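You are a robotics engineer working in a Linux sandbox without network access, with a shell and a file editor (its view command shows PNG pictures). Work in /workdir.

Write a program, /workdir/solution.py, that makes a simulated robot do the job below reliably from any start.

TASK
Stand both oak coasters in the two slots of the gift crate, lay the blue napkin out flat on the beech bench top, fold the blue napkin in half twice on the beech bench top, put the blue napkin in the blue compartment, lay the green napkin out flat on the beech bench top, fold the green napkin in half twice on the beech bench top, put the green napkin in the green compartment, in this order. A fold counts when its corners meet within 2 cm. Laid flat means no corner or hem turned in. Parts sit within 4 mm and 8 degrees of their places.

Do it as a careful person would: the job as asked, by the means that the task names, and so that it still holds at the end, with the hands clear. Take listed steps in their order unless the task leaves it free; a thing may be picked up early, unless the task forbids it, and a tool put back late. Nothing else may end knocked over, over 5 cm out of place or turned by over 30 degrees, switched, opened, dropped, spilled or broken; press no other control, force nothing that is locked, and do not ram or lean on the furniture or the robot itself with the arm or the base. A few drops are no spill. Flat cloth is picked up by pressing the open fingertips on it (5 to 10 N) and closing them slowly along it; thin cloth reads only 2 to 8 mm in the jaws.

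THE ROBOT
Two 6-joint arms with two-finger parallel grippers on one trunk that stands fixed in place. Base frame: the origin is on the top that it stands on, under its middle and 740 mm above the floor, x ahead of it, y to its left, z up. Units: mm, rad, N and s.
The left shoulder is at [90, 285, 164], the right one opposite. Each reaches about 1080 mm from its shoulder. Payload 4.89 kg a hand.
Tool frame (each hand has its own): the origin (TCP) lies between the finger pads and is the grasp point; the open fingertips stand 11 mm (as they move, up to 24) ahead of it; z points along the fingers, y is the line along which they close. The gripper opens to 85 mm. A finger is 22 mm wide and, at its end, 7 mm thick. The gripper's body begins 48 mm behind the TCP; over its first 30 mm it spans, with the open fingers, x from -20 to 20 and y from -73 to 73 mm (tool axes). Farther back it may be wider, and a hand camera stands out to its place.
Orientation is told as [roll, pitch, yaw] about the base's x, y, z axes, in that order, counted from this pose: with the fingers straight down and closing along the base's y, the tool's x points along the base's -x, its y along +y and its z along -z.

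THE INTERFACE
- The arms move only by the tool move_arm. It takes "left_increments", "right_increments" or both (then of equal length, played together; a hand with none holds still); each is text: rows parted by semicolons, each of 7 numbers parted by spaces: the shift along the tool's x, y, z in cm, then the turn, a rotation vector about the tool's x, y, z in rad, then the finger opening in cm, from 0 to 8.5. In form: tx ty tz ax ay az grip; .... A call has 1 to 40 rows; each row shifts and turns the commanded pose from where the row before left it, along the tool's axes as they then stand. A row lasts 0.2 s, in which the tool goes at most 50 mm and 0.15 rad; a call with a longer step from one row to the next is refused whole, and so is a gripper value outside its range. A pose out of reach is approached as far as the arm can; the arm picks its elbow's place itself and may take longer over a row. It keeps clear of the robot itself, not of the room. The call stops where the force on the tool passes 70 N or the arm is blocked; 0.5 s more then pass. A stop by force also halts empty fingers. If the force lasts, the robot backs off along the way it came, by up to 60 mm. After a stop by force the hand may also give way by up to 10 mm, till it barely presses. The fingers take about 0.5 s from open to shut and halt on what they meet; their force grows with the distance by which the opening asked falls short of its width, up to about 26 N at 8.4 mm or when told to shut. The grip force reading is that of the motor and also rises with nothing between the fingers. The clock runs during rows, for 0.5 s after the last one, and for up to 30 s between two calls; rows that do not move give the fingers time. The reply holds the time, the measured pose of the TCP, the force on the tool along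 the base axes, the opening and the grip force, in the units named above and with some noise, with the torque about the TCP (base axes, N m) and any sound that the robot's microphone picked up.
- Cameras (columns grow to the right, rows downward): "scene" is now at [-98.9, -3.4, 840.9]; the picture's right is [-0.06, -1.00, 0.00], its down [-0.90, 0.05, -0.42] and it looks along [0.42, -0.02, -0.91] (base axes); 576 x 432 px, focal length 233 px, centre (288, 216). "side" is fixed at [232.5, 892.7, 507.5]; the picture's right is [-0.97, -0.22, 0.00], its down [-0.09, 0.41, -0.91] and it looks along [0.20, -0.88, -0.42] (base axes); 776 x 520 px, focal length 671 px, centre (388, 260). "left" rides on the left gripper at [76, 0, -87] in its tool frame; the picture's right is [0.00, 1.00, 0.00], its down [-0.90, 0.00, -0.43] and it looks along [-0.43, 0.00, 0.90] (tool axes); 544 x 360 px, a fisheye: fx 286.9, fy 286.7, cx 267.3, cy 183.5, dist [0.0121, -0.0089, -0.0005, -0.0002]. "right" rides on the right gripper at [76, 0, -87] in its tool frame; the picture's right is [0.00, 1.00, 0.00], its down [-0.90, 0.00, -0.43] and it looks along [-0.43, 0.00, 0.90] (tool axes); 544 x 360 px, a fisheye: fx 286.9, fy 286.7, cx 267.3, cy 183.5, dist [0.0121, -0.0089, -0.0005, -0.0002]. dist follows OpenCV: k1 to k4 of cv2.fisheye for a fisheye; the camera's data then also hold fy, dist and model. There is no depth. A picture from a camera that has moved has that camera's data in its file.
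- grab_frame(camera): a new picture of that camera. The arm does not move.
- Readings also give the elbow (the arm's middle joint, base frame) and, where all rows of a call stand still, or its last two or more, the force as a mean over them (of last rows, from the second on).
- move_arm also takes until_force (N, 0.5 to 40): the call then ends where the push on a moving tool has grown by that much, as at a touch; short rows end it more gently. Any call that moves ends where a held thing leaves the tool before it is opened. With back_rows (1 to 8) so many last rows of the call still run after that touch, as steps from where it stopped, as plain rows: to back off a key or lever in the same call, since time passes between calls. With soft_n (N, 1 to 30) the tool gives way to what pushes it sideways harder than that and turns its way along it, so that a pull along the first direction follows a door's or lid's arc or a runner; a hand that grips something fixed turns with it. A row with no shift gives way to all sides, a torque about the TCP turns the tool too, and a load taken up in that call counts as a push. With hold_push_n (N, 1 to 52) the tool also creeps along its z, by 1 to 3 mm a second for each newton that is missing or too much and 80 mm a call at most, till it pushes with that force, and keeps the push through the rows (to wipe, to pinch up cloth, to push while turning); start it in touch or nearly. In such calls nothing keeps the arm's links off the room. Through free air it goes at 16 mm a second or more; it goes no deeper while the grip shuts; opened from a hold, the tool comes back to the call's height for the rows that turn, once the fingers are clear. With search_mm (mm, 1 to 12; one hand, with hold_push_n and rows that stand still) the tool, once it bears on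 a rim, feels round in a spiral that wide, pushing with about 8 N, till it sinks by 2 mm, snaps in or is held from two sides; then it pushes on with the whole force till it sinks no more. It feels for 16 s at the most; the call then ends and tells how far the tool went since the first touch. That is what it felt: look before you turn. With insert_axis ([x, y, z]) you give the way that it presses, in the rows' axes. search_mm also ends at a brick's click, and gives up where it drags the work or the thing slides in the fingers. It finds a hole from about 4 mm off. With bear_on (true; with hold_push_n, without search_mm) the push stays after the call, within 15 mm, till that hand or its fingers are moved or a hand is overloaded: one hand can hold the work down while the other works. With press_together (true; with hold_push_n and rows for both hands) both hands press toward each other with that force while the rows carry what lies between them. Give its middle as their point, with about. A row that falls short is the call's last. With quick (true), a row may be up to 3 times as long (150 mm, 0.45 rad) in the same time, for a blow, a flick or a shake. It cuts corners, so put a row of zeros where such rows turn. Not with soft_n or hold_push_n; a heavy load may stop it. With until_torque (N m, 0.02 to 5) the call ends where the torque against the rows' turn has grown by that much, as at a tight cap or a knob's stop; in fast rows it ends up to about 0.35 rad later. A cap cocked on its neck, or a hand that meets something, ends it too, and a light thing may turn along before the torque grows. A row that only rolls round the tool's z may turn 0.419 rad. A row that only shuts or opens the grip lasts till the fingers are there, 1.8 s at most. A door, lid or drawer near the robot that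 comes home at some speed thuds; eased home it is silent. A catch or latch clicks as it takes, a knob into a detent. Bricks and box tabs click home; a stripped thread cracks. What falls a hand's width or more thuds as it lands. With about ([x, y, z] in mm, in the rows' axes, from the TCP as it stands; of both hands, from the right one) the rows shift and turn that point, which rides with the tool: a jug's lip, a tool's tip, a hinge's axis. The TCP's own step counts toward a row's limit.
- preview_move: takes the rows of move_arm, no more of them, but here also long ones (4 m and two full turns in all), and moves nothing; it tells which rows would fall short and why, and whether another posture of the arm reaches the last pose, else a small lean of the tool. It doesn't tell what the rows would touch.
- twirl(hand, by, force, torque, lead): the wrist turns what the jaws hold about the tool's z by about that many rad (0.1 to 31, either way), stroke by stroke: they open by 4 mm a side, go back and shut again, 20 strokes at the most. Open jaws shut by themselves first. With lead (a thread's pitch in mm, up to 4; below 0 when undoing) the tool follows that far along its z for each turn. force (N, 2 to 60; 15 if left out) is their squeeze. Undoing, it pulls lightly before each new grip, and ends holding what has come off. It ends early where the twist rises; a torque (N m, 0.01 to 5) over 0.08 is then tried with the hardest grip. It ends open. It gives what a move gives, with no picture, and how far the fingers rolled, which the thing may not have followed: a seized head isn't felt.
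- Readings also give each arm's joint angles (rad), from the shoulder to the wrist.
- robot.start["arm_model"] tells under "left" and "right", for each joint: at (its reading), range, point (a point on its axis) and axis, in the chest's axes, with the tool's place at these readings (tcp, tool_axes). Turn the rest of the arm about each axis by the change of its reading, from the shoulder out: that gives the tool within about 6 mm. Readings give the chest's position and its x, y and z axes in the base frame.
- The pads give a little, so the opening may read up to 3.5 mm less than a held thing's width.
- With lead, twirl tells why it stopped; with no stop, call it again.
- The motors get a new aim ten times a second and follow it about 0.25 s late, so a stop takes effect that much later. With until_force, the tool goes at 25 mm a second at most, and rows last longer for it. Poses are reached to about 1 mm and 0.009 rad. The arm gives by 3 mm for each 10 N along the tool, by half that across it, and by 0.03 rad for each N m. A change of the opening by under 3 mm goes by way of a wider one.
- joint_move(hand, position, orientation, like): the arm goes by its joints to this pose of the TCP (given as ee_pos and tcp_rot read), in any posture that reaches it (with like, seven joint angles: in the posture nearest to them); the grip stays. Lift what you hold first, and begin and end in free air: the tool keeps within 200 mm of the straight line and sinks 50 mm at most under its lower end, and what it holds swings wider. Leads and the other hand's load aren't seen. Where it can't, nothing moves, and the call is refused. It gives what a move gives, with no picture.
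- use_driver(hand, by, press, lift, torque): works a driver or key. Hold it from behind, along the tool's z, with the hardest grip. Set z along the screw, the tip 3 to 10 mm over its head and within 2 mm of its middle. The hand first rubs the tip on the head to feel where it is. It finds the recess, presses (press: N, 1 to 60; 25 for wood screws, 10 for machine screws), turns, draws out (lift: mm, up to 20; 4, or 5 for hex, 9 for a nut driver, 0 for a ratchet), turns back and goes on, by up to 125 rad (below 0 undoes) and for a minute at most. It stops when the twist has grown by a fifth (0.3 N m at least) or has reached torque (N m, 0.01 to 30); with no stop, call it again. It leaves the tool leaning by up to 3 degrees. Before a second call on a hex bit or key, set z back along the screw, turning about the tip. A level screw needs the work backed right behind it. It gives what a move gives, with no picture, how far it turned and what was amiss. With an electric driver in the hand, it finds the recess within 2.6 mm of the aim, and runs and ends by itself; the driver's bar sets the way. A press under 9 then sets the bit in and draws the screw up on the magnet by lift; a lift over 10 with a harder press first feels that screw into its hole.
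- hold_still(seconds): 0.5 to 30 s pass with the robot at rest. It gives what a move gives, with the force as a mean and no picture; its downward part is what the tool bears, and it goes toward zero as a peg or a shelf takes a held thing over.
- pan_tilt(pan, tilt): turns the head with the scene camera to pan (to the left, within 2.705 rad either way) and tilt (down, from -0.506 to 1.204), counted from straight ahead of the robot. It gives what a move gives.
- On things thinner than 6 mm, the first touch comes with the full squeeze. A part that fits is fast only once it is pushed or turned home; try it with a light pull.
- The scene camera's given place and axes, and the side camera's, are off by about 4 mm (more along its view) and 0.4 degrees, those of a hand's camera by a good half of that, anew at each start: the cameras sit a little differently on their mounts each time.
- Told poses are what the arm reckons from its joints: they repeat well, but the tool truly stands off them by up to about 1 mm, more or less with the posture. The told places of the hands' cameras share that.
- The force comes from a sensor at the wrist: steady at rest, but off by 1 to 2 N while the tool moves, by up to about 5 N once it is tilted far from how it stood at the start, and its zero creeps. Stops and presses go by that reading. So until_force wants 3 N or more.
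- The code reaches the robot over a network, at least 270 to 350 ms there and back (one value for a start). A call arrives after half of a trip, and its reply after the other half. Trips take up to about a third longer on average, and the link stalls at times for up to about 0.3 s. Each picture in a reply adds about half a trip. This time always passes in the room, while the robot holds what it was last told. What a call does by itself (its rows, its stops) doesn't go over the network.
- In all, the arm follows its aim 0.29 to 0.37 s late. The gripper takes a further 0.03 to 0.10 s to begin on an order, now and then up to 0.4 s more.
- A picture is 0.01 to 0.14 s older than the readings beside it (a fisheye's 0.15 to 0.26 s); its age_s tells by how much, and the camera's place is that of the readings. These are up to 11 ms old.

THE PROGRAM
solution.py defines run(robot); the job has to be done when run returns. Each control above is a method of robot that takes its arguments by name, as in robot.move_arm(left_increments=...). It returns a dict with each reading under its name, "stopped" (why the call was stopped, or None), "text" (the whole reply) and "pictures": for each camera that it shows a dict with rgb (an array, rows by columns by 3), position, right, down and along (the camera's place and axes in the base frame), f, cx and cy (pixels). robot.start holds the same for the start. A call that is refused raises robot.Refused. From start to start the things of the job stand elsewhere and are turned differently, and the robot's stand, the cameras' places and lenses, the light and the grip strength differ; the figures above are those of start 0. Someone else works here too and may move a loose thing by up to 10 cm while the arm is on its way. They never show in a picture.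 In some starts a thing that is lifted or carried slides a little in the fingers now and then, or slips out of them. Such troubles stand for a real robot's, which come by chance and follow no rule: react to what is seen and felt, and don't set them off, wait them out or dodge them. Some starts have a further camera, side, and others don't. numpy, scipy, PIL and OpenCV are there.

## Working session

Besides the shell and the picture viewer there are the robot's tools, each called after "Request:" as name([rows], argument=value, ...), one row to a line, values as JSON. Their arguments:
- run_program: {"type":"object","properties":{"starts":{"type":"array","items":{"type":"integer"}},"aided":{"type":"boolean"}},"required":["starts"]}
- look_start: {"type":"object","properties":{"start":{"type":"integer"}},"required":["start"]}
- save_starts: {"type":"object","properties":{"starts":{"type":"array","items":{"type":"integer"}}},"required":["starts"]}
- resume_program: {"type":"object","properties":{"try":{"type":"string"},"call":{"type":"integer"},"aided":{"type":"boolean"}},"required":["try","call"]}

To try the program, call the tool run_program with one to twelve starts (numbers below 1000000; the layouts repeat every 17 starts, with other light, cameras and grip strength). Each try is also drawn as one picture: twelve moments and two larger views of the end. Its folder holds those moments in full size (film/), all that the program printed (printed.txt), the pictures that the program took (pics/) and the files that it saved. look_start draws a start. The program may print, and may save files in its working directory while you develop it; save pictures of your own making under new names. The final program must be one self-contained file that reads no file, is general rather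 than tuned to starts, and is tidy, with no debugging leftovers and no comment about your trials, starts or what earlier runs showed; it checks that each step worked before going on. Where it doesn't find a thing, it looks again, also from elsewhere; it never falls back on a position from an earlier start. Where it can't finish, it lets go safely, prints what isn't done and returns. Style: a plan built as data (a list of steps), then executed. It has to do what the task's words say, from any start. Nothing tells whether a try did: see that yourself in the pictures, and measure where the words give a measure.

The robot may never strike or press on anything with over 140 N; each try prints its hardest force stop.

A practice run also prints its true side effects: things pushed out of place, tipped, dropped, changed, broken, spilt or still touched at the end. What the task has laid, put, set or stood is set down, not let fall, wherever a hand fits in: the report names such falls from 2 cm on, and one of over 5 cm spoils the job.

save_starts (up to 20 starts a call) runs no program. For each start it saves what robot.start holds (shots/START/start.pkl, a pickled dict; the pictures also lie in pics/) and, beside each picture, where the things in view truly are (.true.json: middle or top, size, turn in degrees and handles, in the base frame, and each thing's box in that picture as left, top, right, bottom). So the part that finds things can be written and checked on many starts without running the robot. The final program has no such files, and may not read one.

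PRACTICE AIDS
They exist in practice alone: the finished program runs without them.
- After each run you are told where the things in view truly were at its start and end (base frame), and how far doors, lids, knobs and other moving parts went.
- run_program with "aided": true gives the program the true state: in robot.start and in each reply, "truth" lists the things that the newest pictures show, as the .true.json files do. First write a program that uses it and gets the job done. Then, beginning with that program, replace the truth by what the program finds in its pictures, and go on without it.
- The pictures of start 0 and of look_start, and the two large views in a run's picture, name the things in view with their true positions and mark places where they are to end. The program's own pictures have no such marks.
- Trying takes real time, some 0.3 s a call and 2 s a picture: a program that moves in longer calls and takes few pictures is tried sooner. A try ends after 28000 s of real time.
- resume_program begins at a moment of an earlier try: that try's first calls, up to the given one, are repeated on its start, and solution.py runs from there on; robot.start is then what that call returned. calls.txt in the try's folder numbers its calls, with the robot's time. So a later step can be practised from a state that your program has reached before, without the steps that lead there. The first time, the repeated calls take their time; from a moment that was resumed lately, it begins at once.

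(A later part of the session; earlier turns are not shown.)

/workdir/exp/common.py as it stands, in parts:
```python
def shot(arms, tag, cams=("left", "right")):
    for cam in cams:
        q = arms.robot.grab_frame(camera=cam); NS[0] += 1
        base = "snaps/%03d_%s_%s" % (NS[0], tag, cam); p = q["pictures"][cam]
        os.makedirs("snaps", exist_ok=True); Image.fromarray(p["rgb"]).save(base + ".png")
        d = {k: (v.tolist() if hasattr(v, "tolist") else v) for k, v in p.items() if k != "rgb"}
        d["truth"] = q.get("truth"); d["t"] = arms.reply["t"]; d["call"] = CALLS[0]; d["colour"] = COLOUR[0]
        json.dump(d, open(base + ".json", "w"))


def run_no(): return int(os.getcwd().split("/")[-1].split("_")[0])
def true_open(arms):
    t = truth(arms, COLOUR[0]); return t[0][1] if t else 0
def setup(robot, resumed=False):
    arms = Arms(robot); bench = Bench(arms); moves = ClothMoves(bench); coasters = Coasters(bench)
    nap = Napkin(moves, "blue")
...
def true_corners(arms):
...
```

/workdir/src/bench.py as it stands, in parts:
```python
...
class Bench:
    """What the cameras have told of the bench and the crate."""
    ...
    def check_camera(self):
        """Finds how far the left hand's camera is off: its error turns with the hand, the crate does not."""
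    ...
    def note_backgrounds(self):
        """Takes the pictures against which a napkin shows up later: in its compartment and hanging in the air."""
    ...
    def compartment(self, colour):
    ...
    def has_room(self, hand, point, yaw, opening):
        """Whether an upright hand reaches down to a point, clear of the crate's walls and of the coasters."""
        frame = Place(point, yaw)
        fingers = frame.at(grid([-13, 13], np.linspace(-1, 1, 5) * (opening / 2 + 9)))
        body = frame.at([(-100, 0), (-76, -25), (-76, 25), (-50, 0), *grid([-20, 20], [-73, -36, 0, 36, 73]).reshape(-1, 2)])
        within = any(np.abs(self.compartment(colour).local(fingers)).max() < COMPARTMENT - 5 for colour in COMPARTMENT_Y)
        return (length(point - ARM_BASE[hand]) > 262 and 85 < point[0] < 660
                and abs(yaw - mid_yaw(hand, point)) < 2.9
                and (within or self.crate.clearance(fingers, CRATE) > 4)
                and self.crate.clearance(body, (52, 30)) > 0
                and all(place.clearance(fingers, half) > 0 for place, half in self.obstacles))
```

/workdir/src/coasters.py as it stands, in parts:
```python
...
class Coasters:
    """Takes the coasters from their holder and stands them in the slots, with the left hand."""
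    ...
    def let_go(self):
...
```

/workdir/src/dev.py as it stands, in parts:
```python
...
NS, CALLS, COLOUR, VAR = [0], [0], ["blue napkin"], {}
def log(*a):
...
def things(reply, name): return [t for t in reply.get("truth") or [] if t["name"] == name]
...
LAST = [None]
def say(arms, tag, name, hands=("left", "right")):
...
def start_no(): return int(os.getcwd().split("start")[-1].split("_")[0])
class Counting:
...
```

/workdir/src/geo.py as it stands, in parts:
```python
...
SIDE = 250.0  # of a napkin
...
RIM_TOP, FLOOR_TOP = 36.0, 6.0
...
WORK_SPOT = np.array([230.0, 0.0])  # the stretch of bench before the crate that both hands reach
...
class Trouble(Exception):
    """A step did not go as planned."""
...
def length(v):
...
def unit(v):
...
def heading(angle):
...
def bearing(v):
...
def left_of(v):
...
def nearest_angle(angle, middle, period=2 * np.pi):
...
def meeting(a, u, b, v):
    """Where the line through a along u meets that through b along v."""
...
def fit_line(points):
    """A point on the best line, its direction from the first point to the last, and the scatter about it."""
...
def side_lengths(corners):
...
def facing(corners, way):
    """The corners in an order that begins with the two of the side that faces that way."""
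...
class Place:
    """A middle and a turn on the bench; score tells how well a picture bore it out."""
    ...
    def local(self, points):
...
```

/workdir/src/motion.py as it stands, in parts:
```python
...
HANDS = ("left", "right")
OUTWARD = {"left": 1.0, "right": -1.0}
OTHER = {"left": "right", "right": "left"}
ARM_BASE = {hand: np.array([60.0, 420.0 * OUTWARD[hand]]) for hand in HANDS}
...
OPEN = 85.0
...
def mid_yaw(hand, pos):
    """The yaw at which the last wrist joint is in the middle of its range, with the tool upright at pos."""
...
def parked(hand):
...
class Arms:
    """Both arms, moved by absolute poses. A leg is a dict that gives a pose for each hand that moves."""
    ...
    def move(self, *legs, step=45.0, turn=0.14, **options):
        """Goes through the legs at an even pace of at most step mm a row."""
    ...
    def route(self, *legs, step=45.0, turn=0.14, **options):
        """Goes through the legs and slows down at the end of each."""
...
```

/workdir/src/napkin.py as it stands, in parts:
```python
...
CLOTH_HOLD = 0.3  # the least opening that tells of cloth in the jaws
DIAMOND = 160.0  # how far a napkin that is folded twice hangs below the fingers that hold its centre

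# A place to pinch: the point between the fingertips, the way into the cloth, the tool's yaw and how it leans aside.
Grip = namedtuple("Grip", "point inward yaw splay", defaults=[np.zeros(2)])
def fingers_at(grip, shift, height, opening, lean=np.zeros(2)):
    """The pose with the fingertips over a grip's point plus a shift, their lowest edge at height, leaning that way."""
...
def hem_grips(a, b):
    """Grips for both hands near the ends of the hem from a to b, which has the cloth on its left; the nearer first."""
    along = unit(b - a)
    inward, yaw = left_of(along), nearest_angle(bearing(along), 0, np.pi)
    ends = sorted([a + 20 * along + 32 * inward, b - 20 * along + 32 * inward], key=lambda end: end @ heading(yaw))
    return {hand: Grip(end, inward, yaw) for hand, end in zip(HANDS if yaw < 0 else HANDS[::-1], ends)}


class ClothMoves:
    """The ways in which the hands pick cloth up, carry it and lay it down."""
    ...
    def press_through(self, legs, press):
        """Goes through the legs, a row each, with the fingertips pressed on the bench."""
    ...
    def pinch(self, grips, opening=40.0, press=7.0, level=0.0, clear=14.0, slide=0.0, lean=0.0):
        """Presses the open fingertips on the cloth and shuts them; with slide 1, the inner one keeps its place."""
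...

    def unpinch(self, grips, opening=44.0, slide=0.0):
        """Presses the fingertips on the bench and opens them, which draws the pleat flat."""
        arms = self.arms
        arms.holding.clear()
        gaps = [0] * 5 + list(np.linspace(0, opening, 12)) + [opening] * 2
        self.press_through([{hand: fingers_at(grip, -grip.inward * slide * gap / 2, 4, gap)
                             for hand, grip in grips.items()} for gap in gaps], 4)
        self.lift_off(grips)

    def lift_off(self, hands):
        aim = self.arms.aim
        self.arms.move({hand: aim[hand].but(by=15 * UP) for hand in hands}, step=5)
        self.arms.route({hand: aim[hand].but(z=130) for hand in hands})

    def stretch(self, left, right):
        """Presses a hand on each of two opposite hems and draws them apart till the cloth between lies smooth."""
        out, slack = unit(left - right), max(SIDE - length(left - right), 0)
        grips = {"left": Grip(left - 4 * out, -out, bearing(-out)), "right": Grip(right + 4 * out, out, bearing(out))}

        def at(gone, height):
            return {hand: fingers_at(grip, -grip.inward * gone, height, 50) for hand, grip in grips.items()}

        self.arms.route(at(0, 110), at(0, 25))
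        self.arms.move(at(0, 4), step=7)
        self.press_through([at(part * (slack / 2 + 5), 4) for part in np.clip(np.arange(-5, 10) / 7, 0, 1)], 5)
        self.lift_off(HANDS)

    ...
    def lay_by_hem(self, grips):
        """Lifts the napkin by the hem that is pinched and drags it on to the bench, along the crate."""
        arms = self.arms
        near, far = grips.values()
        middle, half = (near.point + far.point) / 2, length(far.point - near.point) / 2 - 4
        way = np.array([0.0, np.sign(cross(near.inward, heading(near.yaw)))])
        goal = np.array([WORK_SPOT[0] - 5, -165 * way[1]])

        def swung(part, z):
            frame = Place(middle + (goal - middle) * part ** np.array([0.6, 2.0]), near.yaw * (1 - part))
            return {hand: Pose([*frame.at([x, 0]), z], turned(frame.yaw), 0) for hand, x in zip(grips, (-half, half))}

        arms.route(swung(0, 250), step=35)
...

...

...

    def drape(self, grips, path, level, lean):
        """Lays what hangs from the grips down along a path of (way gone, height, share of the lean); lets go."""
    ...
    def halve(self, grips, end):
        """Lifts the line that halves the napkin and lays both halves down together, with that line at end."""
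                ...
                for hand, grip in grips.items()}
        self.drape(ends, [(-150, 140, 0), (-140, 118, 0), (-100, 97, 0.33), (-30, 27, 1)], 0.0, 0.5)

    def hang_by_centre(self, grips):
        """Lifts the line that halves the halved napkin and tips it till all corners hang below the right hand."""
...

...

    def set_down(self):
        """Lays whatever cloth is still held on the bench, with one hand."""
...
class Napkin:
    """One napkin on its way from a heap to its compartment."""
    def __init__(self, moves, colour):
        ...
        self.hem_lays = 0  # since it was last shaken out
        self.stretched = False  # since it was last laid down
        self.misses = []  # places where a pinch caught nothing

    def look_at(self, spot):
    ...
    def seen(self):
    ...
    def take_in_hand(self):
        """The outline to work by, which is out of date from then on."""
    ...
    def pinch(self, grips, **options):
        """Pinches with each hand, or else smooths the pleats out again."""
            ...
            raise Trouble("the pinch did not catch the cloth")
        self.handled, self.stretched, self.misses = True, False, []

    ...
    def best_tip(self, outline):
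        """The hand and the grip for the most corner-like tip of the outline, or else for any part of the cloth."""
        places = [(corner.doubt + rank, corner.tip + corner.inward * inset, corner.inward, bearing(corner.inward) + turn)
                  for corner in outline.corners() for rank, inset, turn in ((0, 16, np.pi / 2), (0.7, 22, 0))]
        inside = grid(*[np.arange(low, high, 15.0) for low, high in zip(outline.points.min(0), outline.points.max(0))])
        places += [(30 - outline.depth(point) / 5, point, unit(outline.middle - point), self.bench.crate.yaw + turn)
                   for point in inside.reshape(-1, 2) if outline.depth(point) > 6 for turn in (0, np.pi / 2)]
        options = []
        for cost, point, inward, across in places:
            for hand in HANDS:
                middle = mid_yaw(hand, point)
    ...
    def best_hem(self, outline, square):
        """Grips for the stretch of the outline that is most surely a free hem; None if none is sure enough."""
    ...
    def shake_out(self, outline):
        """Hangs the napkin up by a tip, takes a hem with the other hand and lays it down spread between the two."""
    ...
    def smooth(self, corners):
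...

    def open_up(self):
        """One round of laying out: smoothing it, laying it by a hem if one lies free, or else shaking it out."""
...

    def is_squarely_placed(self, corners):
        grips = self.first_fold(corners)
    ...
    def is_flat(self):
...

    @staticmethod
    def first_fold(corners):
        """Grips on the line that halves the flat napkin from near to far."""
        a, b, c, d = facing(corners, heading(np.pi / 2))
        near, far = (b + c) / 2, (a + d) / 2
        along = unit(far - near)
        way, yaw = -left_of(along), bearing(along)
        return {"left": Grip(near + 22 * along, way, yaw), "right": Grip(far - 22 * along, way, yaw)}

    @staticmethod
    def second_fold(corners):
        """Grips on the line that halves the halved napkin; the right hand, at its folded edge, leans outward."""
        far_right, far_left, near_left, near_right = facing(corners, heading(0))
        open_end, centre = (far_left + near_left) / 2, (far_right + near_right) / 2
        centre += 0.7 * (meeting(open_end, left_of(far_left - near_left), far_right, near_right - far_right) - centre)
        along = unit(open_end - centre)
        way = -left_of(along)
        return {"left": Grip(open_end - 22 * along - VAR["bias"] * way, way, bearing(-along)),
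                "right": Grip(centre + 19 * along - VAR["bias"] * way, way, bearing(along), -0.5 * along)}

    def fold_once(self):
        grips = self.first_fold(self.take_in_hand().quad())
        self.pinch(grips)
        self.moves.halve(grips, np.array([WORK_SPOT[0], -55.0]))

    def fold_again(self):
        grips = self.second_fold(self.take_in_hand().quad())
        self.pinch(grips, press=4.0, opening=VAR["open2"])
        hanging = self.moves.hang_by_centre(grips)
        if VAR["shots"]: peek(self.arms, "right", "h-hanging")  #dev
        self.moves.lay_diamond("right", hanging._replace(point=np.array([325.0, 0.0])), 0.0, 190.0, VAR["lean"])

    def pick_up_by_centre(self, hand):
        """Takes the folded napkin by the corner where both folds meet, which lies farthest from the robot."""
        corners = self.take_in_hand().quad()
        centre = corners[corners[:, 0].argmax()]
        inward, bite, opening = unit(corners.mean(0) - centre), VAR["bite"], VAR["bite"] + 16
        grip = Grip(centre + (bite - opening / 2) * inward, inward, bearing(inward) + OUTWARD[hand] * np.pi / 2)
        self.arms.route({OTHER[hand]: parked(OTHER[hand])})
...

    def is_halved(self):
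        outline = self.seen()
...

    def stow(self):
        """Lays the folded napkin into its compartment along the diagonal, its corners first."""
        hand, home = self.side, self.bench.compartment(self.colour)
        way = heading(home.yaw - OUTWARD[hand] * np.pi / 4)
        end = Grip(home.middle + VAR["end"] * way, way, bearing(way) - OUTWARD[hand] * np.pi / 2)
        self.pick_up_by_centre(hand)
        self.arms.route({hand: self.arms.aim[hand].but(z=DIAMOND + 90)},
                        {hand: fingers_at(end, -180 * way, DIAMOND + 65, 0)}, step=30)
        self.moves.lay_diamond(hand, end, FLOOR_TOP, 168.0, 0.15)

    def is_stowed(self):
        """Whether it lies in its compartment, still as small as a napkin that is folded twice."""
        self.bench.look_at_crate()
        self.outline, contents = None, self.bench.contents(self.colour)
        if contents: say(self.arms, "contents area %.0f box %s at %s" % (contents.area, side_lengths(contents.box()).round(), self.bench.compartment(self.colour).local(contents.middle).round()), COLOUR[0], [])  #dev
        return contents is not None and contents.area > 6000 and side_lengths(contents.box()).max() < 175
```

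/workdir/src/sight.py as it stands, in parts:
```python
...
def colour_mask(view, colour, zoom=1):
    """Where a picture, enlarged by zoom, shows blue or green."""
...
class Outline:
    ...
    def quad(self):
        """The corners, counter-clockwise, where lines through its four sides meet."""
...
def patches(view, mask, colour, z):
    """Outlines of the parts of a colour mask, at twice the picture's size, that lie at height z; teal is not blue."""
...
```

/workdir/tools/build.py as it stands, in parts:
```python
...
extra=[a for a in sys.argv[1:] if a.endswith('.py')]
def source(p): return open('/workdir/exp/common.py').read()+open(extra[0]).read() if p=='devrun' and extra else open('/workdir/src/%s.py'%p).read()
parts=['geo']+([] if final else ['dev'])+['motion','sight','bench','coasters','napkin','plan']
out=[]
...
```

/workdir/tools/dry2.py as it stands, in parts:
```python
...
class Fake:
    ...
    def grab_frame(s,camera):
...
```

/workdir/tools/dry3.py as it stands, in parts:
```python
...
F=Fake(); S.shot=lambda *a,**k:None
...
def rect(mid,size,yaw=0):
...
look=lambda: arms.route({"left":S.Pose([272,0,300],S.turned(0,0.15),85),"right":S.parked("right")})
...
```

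```bash
cd /workdir && cp src/napkin.py src_old/napkin_040.py
python3 - <<'EOF'
import re
p='/workdir/src/napkin.py'; s=open(p).read()
def cut(a,b,new=''):
    global s
    i=s.index(a); j=s.index(b,i); s=s[:i]+new+s[j:]
def rep(a,b):
    global s
    assert s.count(a)==1,(a,s.count(a)); s=s.replace(a,b)
rep('''DIAMOND = 160.0  # how far a napkin that is folded twice hangs below the fingers that hold its centre
''','''HEM_DEPTH = 32.0  # how far from a hem it is pinched, so that both fingers land on the cloth
''')
rep("a + 20 * along + 32 * inward, b - 20 * along + 32 * inward]","a + 20 * along + HEM_DEPTH * inward, b - 20 * along + HEM_DEPTH * inward]")
cut('    def unpinch(','    def lift_off(','''    def unpinch(self, grips, opening=44.0, slide=0.0, level=0.0, lean=0.0):
        """Presses the fingertips down and opens them, which draws the cloth between them flat."""
        def at(gap):
            return {hand: fingers_at(grip, -grip.inward * slide * gap / 2, level + 4, gap, grip.inward * lean)
                    for hand, grip in grips.items()}

        self.arms.holding.clear()
        self.arms.move(at(0), step=8)
        self.press_through([at(gap) for gap in [0] * 5 + list(np.linspace(0, opening, 12)) + [opening] * 2], 4)
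        say(self.arms, "unpinched", COLOUR[0], grips)  #dev
        self.lift_off(grips)

    def stroke_out(self, hand, grip, reach):
        """Pins the cloth with one finger and sweeps the other one out over a corner that is turned in."""
        self.arms.route({hand: fingers_at(grip, 0, 130, 0), OTHER[hand]: parked(OTHER[hand])}, {hand: fingers_at(grip, 0, 25, 0)})
        self.unpinch({hand: grip}, reach, slide=1.0, lean=VAR["ear_lean"])

''')
rep('''        grips = {"left": Grip(left - 4 * out, -out, bearing(-out)), "right": Grip(right + 4 * out, out, bearing(out))}
''','''        cramped = [max(290 - length(point - ARM_BASE[hand]), 0) for hand, point in zip(HANDS, (left, right))]
        lean = out * (cramped[1] - cramped[0]) / 220
        grips = {"left": Grip(left - 4 * out, -out, bearing(-out), lean),
                 "right": Grip(right + 4 * out, out, bearing(out), lean)}
''')
rep("goal = np.array([WORK_SPOT[0] - 5, -165 * way[1]])","goal = np.array([WORK_SPOT[0] - 3, -160 * way[1]])")
rep("self.drape(ends, [(-150, 140, 0), (-140, 118, 0), (-100, 97, 0.33), (-30, 27, 1)], 0.0, 0.5)",
    "self.drape(ends, [(-205, 140, 0), (-195, 114, 0), (-110, 88, 0.33), (-30, 25, 1)], 0.0, 0.5)")
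cut('    def hang_by_centre(','    def set_down(','''    def lay_free_half(self, grips, end):
        """Lifts the halved napkin by the pinched end and lays its other half down, the free end about at x = end."""
        near = sum(grip.point for grip in grips.values()) / 2
        frame = Place(near, bearing(grips["left"].inward))
        turn = Place([end, 0], 0)
        square = {hand: Grip(turn.at(frame.local(grip.point) * [1, 0.98]), heading(0), grip.yaw - frame.yaw,
                             frame.local(near + grip.splay)) for hand, grip in grips.items()}

        def at(grips, gone, height):
            return {hand: fingers_at(grip, grip.inward * gone, height, 0) for hand, grip in grips.items()}

        self.arms.move(at(grips, 22, 25), at(grips, 45, 110), step=14)
        tell(self.arms, "raised", ["left"])  #dev
        self.arms.route(at(square, -70, 232), step=22)
        tell(self.arms, "hanging")  #dev
        self.arms.move(*[at(square, *point) for point in VAR["path"]], step=14)
        tell(self.arms, "half laid")  #dev
        return square

    def close_fold(self, grips):
        """Brings the end that is held down on the half that lies and draws its pleat flat."""
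        def at(back, height):
            return {hand: fingers_at(grip, grip.inward * back, height, 0) for hand, grip in grips.items()}

        self.arms.move(*[at(*point) for point in VAR["land"]], step=10)
        tell(self.arms, "landed", ["left"])  #dev
        self.unpinch(grips, VAR["open2"] + 4, slide=1.0, level=5.0)

''')
rep('''        self.stretched = False  # since it was last laid down
''','''        self.stretched = False  # since it was last laid down
        self.strokes = 0  # since it was last laid down
''')
rep('''        self.handled, self.stretched, self.misses = True, False, []''','''        self.handled, self.stretched, self.strokes, self.misses = True, False, 0, []''')
rep('''        places = [(corner.doubt + rank, corner.tip + corner.inward * inset, corner.inward, bearing(corner.inward) + turn)
                  for corner in outline.corners() for rank, inset, turn in ((0, 16, np.pi / 2), (0.7, 22, 0))]
''','''        places = [(corner.doubt + rank, corner.tip + corner.inward * inset, corner.inward, bearing(corner.inward) + turn)
                  for corner in outline.corners() for rank, inset, turn in ((0, VAR["inset"], np.pi / 2), (0.7, 22, 0))]
        for corner in outline.corners() if VAR["hem_tip"] else []:
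            for way in (1, -1):
                a, along, rough = fit_line(outline.stretch(corner.index + 14 * way - 11, corner.index + 14 * way + 11))
                point = a + along * ((corner.tip - a) @ along + way * VAR["hem_tip"]) + 13 * left_of(along)
                places.append((corner.doubt + rough / 3 - 1, point, left_of(along), bearing(along)))
''')
cut('    def open_up(','    def is_squarely_placed(','''    def stroke_corner(self, corner, inward, dent):
        depth = float(np.clip(2 * dent + 20, 45, 95))
        point, reach = corner + inward * depth, min(depth, OPEN)
        self.strokes += 1
        for hand in HANDS if point[1] > 0 else HANDS[::-1]:
            yaw = nearest_angle(bearing(inward) + np.pi / 2, mid_yaw(hand, point), np.pi)
            if self.bench.has_room(hand, point - inward * reach / 2, yaw, reach):
                log("STROKE", hand, corner, "dent %.0f" % dent)  #dev
                return self.moves.stroke_out(hand, Grip(point, inward, yaw), reach)

    def open_up(self):
        """One round of laying out: smoothing it, laying it by a hem if one lies free, or else shaking it out."""
        outline = self.take_in_hand()
        corners = outline.quad()
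        spans = side_lengths(corners)
        square = outline.area > 0.76 * SIDE ** 2 and spans.min() > SIDE - 65 and spans.max() < SIDE + 20
        if square and self.hem_lays and self.is_squarely_placed(corners):
            if not self.stretched:
                log("SMOOTH")  #dev
                return self.smooth(corners)
            worst = min(corners, key=outline.depth)
            if outline.depth(worst) < -7 and self.strokes < 3:
                return self.stroke_corner(worst, unit(corners.mean(0) - worst), -outline.depth(worst))
        grips = self.best_hem(outline, square) if self.hem_lays < 3 else None
        if grips is None:
            return self.shake_out(outline)
        self.pinch(grips)
        self.hem_lays += 1
        self.held_side = self.moves.lay_by_hem(grips)

''')
rep('''        return {"left": Grip(near + 22 * along, way, yaw), "right": Grip(far - 22 * along, way, yaw)}''',
'''        near, far = near - way * VAR["offset"] / 2, far - way * VAR["offset"] / 2
        return {"left": Grip(near + 22 * along, way, yaw), "right": Grip(far - 22 * along, way, yaw)}''')
cut('    @staticmethod\n    def second_fold(','    def is_halved(','''    @staticmethod
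    def end_grips(corner, inward, width, depth):
        """Grips for both hands, side by side, on an end of the halved napkin; its open corner is on the left."""
        along = left_of(inward)
        return {"left": Grip(corner + depth * inward - VAR["side"] * along, inward, bearing(-along), VAR["splay"][0] * along),
                "right": Grip(corner + depth * inward - (width - 22) * along, inward, bearing(along), -VAR["splay"][1] * along)}

    def fold_once(self):
        grips = self.first_fold(self.take_in_hand().quad())
        self.pinch(grips)
        self.moves.halve(grips, np.array([WORK_SPOT[0], -42.0]))

    def free_end(self, end):
        """The open corner of the half that has been laid down, and the way from there into the cloth."""
        view = self.bench.look("left")
        outline = max(patches(view, colour_mask(view, self.colour, zoom=2), self.colour, 3.0),
                      key=lambda outline: outline.depth([end + 40, 20]), default=None)
        if outline is not None:
            x, y = outline.points[np.abs(outline.points - [end, 0]).max(1) < 110].T
            hem = np.c_[x, y][(np.abs(y) < 40) & (x < x[np.abs(y) < 40].min(initial=end) + 25)]
            side = np.c_[x, y][(y > 30) & (np.abs(x - np.median(hem[:, 0]) - 42) < 26)]
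            if min(len(hem), len(side)) > 12:
                (a, along, _), (b, inward, _) = fit_line(hem[hem[:, 1].argsort()]), fit_line(side[side[:, 0].argsort()])
                log("free end", meeting(a, along, b, inward), "%.1f %.1f deg" % (np.degrees(bearing(-left_of(along))), np.degrees(bearing(inward))))  #dev
                return meeting(a, along, b, inward), unit(inward - 2 * left_of(along))
        raise Trouble("the napkin's free end is not to be seen")

    def fold_again(self):
        _, _, corner, other = facing(self.take_in_hand().quad(), heading(0))
        width, opening = length(corner - other), VAR["open2"]
        grips = self.end_grips(corner, left_of(unit(other - corner)), width, VAR["flap"] + opening / 2)
        log("near corner", corner, "width %.0f" % width)  #dev
        self.pinch(grips, opening=opening, press=VAR["press2"], level=2.0, slide=1.0)
        tell(self.arms, "gripped", ["left"])  #dev
        self.moves.lay_free_half(grips, 185.0)
        self.moves.close_fold(self.end_grips(*self.free_end(185.0), width, VAR["flap"] + opening))

''')
cut('    def stow(','    def is_stowed(','''    def stow(self):
        """Takes the folded napkin by the middle of its last fold and lays it into its compartment."""
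        arms, hand, home, bite = self.arms, self.side, self.bench.compartment(self.colour), VAR["bite"]
        right, left, _, _ = facing(self.take_in_hand().quad(), heading(0))
        inward, way, opening = left_of(unit(left - right)), heading(home.yaw), bite + 12
        yaw = -OUTWARD[hand] * np.pi / 2
        grip = Grip((left + right) / 2 + (bite - opening / 2) * inward + VAR["toward"] * unit(left - right), inward, bearing(-inward) + yaw)
        end = Grip(home.at([64 - bite, VAR["toward"]]), way, home.yaw + yaw)
        arms.route({OTHER[hand]: parked(OTHER[hand])})
        self.pinch({hand: grip}, opening=opening, press=VAR["press3"], level=-1.0, clear=25.0, slide=1.0, lean=VAR["scoop"])
        tell(arms, "regripped", [hand])  #dev
        arms.move(*[{hand: fingers_at(grip, inward * (opening / 2 + back), height, 0, -inward * VAR["scoop"] * share)}
                    for back, height, share in ((3, 22, 1), (25, 70, 0.5), (60, 125, 0))], step=12)
        tell(arms, "carried", [hand])  #dev
        self.moves.drape({hand: end}, VAR["into"], FLOOR_TOP + 4, 0.2)

''')
open(p,'w').write(s)
p='/workdir/src/bench.py'; s=open(p).read()
rep("> 262 and 85 < point[0] < 660","> 262 and 85 < point[0] < 660 and length(point) > 108")
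open(p,'w').write(s)
p='/workdir/src/dev.py'; s=open(p).read()
s+='''def shot(arms, tag, cams=("left", "right")):
    for cam in cams:
        q = arms.robot.grab_frame(camera=cam); NS[0] += 1
        base = "snaps/%03d_%s_%s" % (NS[0], tag.replace(" ", ""), cam); p = q["pictures"][cam]
        os.makedirs("snaps", exist_ok=True); Image.fromarray(p["rgb"]).save(base + ".png")
        d = {k: (v.tolist() if hasattr(v, "tolist") else v) for k, v in p.items() if k != "rgb"}
        d["truth"] = q.get("truth"); d["t"] = arms.reply["t"]; d["call"] = CALLS[0]; d["colour"] = COLOUR[0]
        json.dump(d, open(base + ".json", "w"))
ORDER = [[0, 1, 2, 3]]
def tell(arms, tag, cams=()):
    if VAR.get("shots"): shot(arms, tag, cams)
    t = things(LAST[0] or {}, COLOUR[0])
    c = np.array(t[0]["own_corners"], float)[ORDER[0]] if t else np.zeros((4, 3))
    log("T", tag, str(c.round().astype(int).tolist()).replace(" ", ""), "gap %.0f" % max(length(p - q) for p in c for q in c), "open %.1f %.1f" % (arms.opening("left"), arms.opening("right")))
'''
open(p,'w').write(s)
p='/workdir/exp/common.py'; s=open(p).read()
s=s[s.index('def run_no'):]
open(p,'w').write(s)
EOF
cat > exp/e41.py <<'EOF'
BASE = dict(shots=True, inset=16, hem_tip=0, ear_lean=0.0, offset=0.0, side=20, splay=(0.12, 0.22), open2=40.0, flap=12.0, press2=6.0,
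            path=[(-62, 208), (10, 180), (100, 125), (135, 85), (120, 72)], land=[(45, 68), (15, 45), (-6, 26), (0, 13)],
            bite=30.0, toward=0.0, press3=5.0, scoop=0.12, into=[(-165, 150, 0), (-160, 100, 0), (-70, 85, 0), (-35, 45, 0.5), (-15, 18, 1)])
def order_corners(arms):
    c = true_corners(arms); m = c.mean(0)
    ORDER[0] = sorted(range(4), key=lambda i: (c[i, 0] > m[0], c[i, 1] > m[1]))
def variant(st):
    k = st % 12; VAR.update(BASE)
    VAR.update([dict(), dict(offset=8.0, side=16), dict(open2=52.0)][k % 3])
    VAR.update([dict(), dict(bite=38.0, scoop=0.1), dict(bite=24.0, scoop=0.2), dict(bite=32.0, scoop=0.05, toward=15.0)][k % 4])
    if k >= 6: VAR.update([dict(), dict(hem_tip=40), dict(inset=30), dict(hem_tip=40, ear_lean=0.04), dict(ear_lean=0.04), dict(hem_tip=28)][k - 6])
    return ["blue"] if k < 6 else ["green"]
def run(robot):
    st = start_no(); robot = Counting(robot)
    arms = Arms(robot); bench = Bench(arms); moves = ClothMoves(bench); coasters = Coasters(bench)
    def act(nap, text, f, look=True):
        log("ACT", text, "napkin t", arms.reply["t"], "call", CALLS[0]); ok = True
        try: f()
        except (Trouble, robot.Refused) as e:
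            log("TROUBLE", e); let_go(arms, coasters, moves); ok = False
        nap.outline = None
        if look: nap.seen()
        return ok
    try:
        bench.check_camera(); bench.note_backgrounds()
        for colour in variant(st):
            log("VAR", colour, {k: v for k, v in VAR.items() if v != BASE[k]})
            nap = Napkin(moves, colour); nap.seen(); t0 = arms.reply["t"]
            while arms.reply["t"] < t0 + 210:
                act(nap, "lay", nap.open_up)
                if nap.is_flat(): log("DONE napkin"); break
            if true_open(arms) > 0.9:
                order_corners(arms); tell(arms, "flat")
                act(nap, "fold", nap.fold_once); tell(arms, "halved")
                if 0.44 < true_open(arms) < 0.56:
                    act(nap, "fold again", nap.fold_again); tell(arms, "quartered")
                    if 0.18 < true_open(arms) < 0.33:
                        act(nap, "put", nap.stow, False); nap.is_stowed(); tell(arms, "stowed")
    except Exception: log("CRASH", traceback.format_exc()[-900:]); print("crash")
EOF
cat > tools/cases.py <<'EOF'
S.tell=lambda *a,**k:None
for colour in ("blue","green"):
    nap=S.Napkin(moves,colour); nap.free_end=lambda end:(np.array([end+5,64.]),S.heading(0.05))
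    def do(name,o,f):
        look(); t=F.r['t']; nap.outline=o; print('--',colour,name); f(); print('   %.0f s'%(F.r['t']-t))
    if colour=="blue":
        for y in (60,-60):
            nap.hem_lays=0; nap.held_side=np.array([0,-np.sign(y)]); do('hem',rect([228,y],[245,235]),nap.open_up)
            do('smooth',rect([228,y],[245,235]),nap.open_up)
            for c in rect([228,y],[248,248]).quad(): do('stroke %s'%c.round(),None,lambda: nap.stroke_corner(c,S.unit(np.array([228,y])-c),19))
            do('f1',rect([228,y],[248,248],0.1),nap.fold_once)
        do('f2',rect([228,0],[250,123],0.1),nap.fold_again)
    do('stow',rect([250,0],[120,125],0.05),nap.stow)
print(open('log.txt').read().count('STROKE'))
EOF
sed -i 's/^S.VAR.update(shots=True.*/S.variant(int(os.environ.get("K",0)))/' tools/dry3.py
python3 tools/build.py exp/e41.py && python3 tools/dry3.py 25 2>&1 | tr '\n' ' ' | cut -c1-2500
```

```text
built 1554 lines
-- blue hem    34 s -- blue smooth    24 s -- blue stroke [104. 184.]    15 s -- blue stroke [104. -64.]    14 s -- blue stroke [352. -64.]    13 s -- blue stroke [352. 184.]    12 s -- blue f1    25 s -- blue hem    33 s -- blue smooth    24 s -- blue stroke [104.  64.]    15 s -- blue stroke [ 104. -184.]    14 s -- blue stroke [ 352. -184.]    13 s -- blue stroke [352.  64.]    12 s -- blue f1    25 s -- blue f2    33 s -- blue stow    28 s -- green stow    28 s 8 
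```

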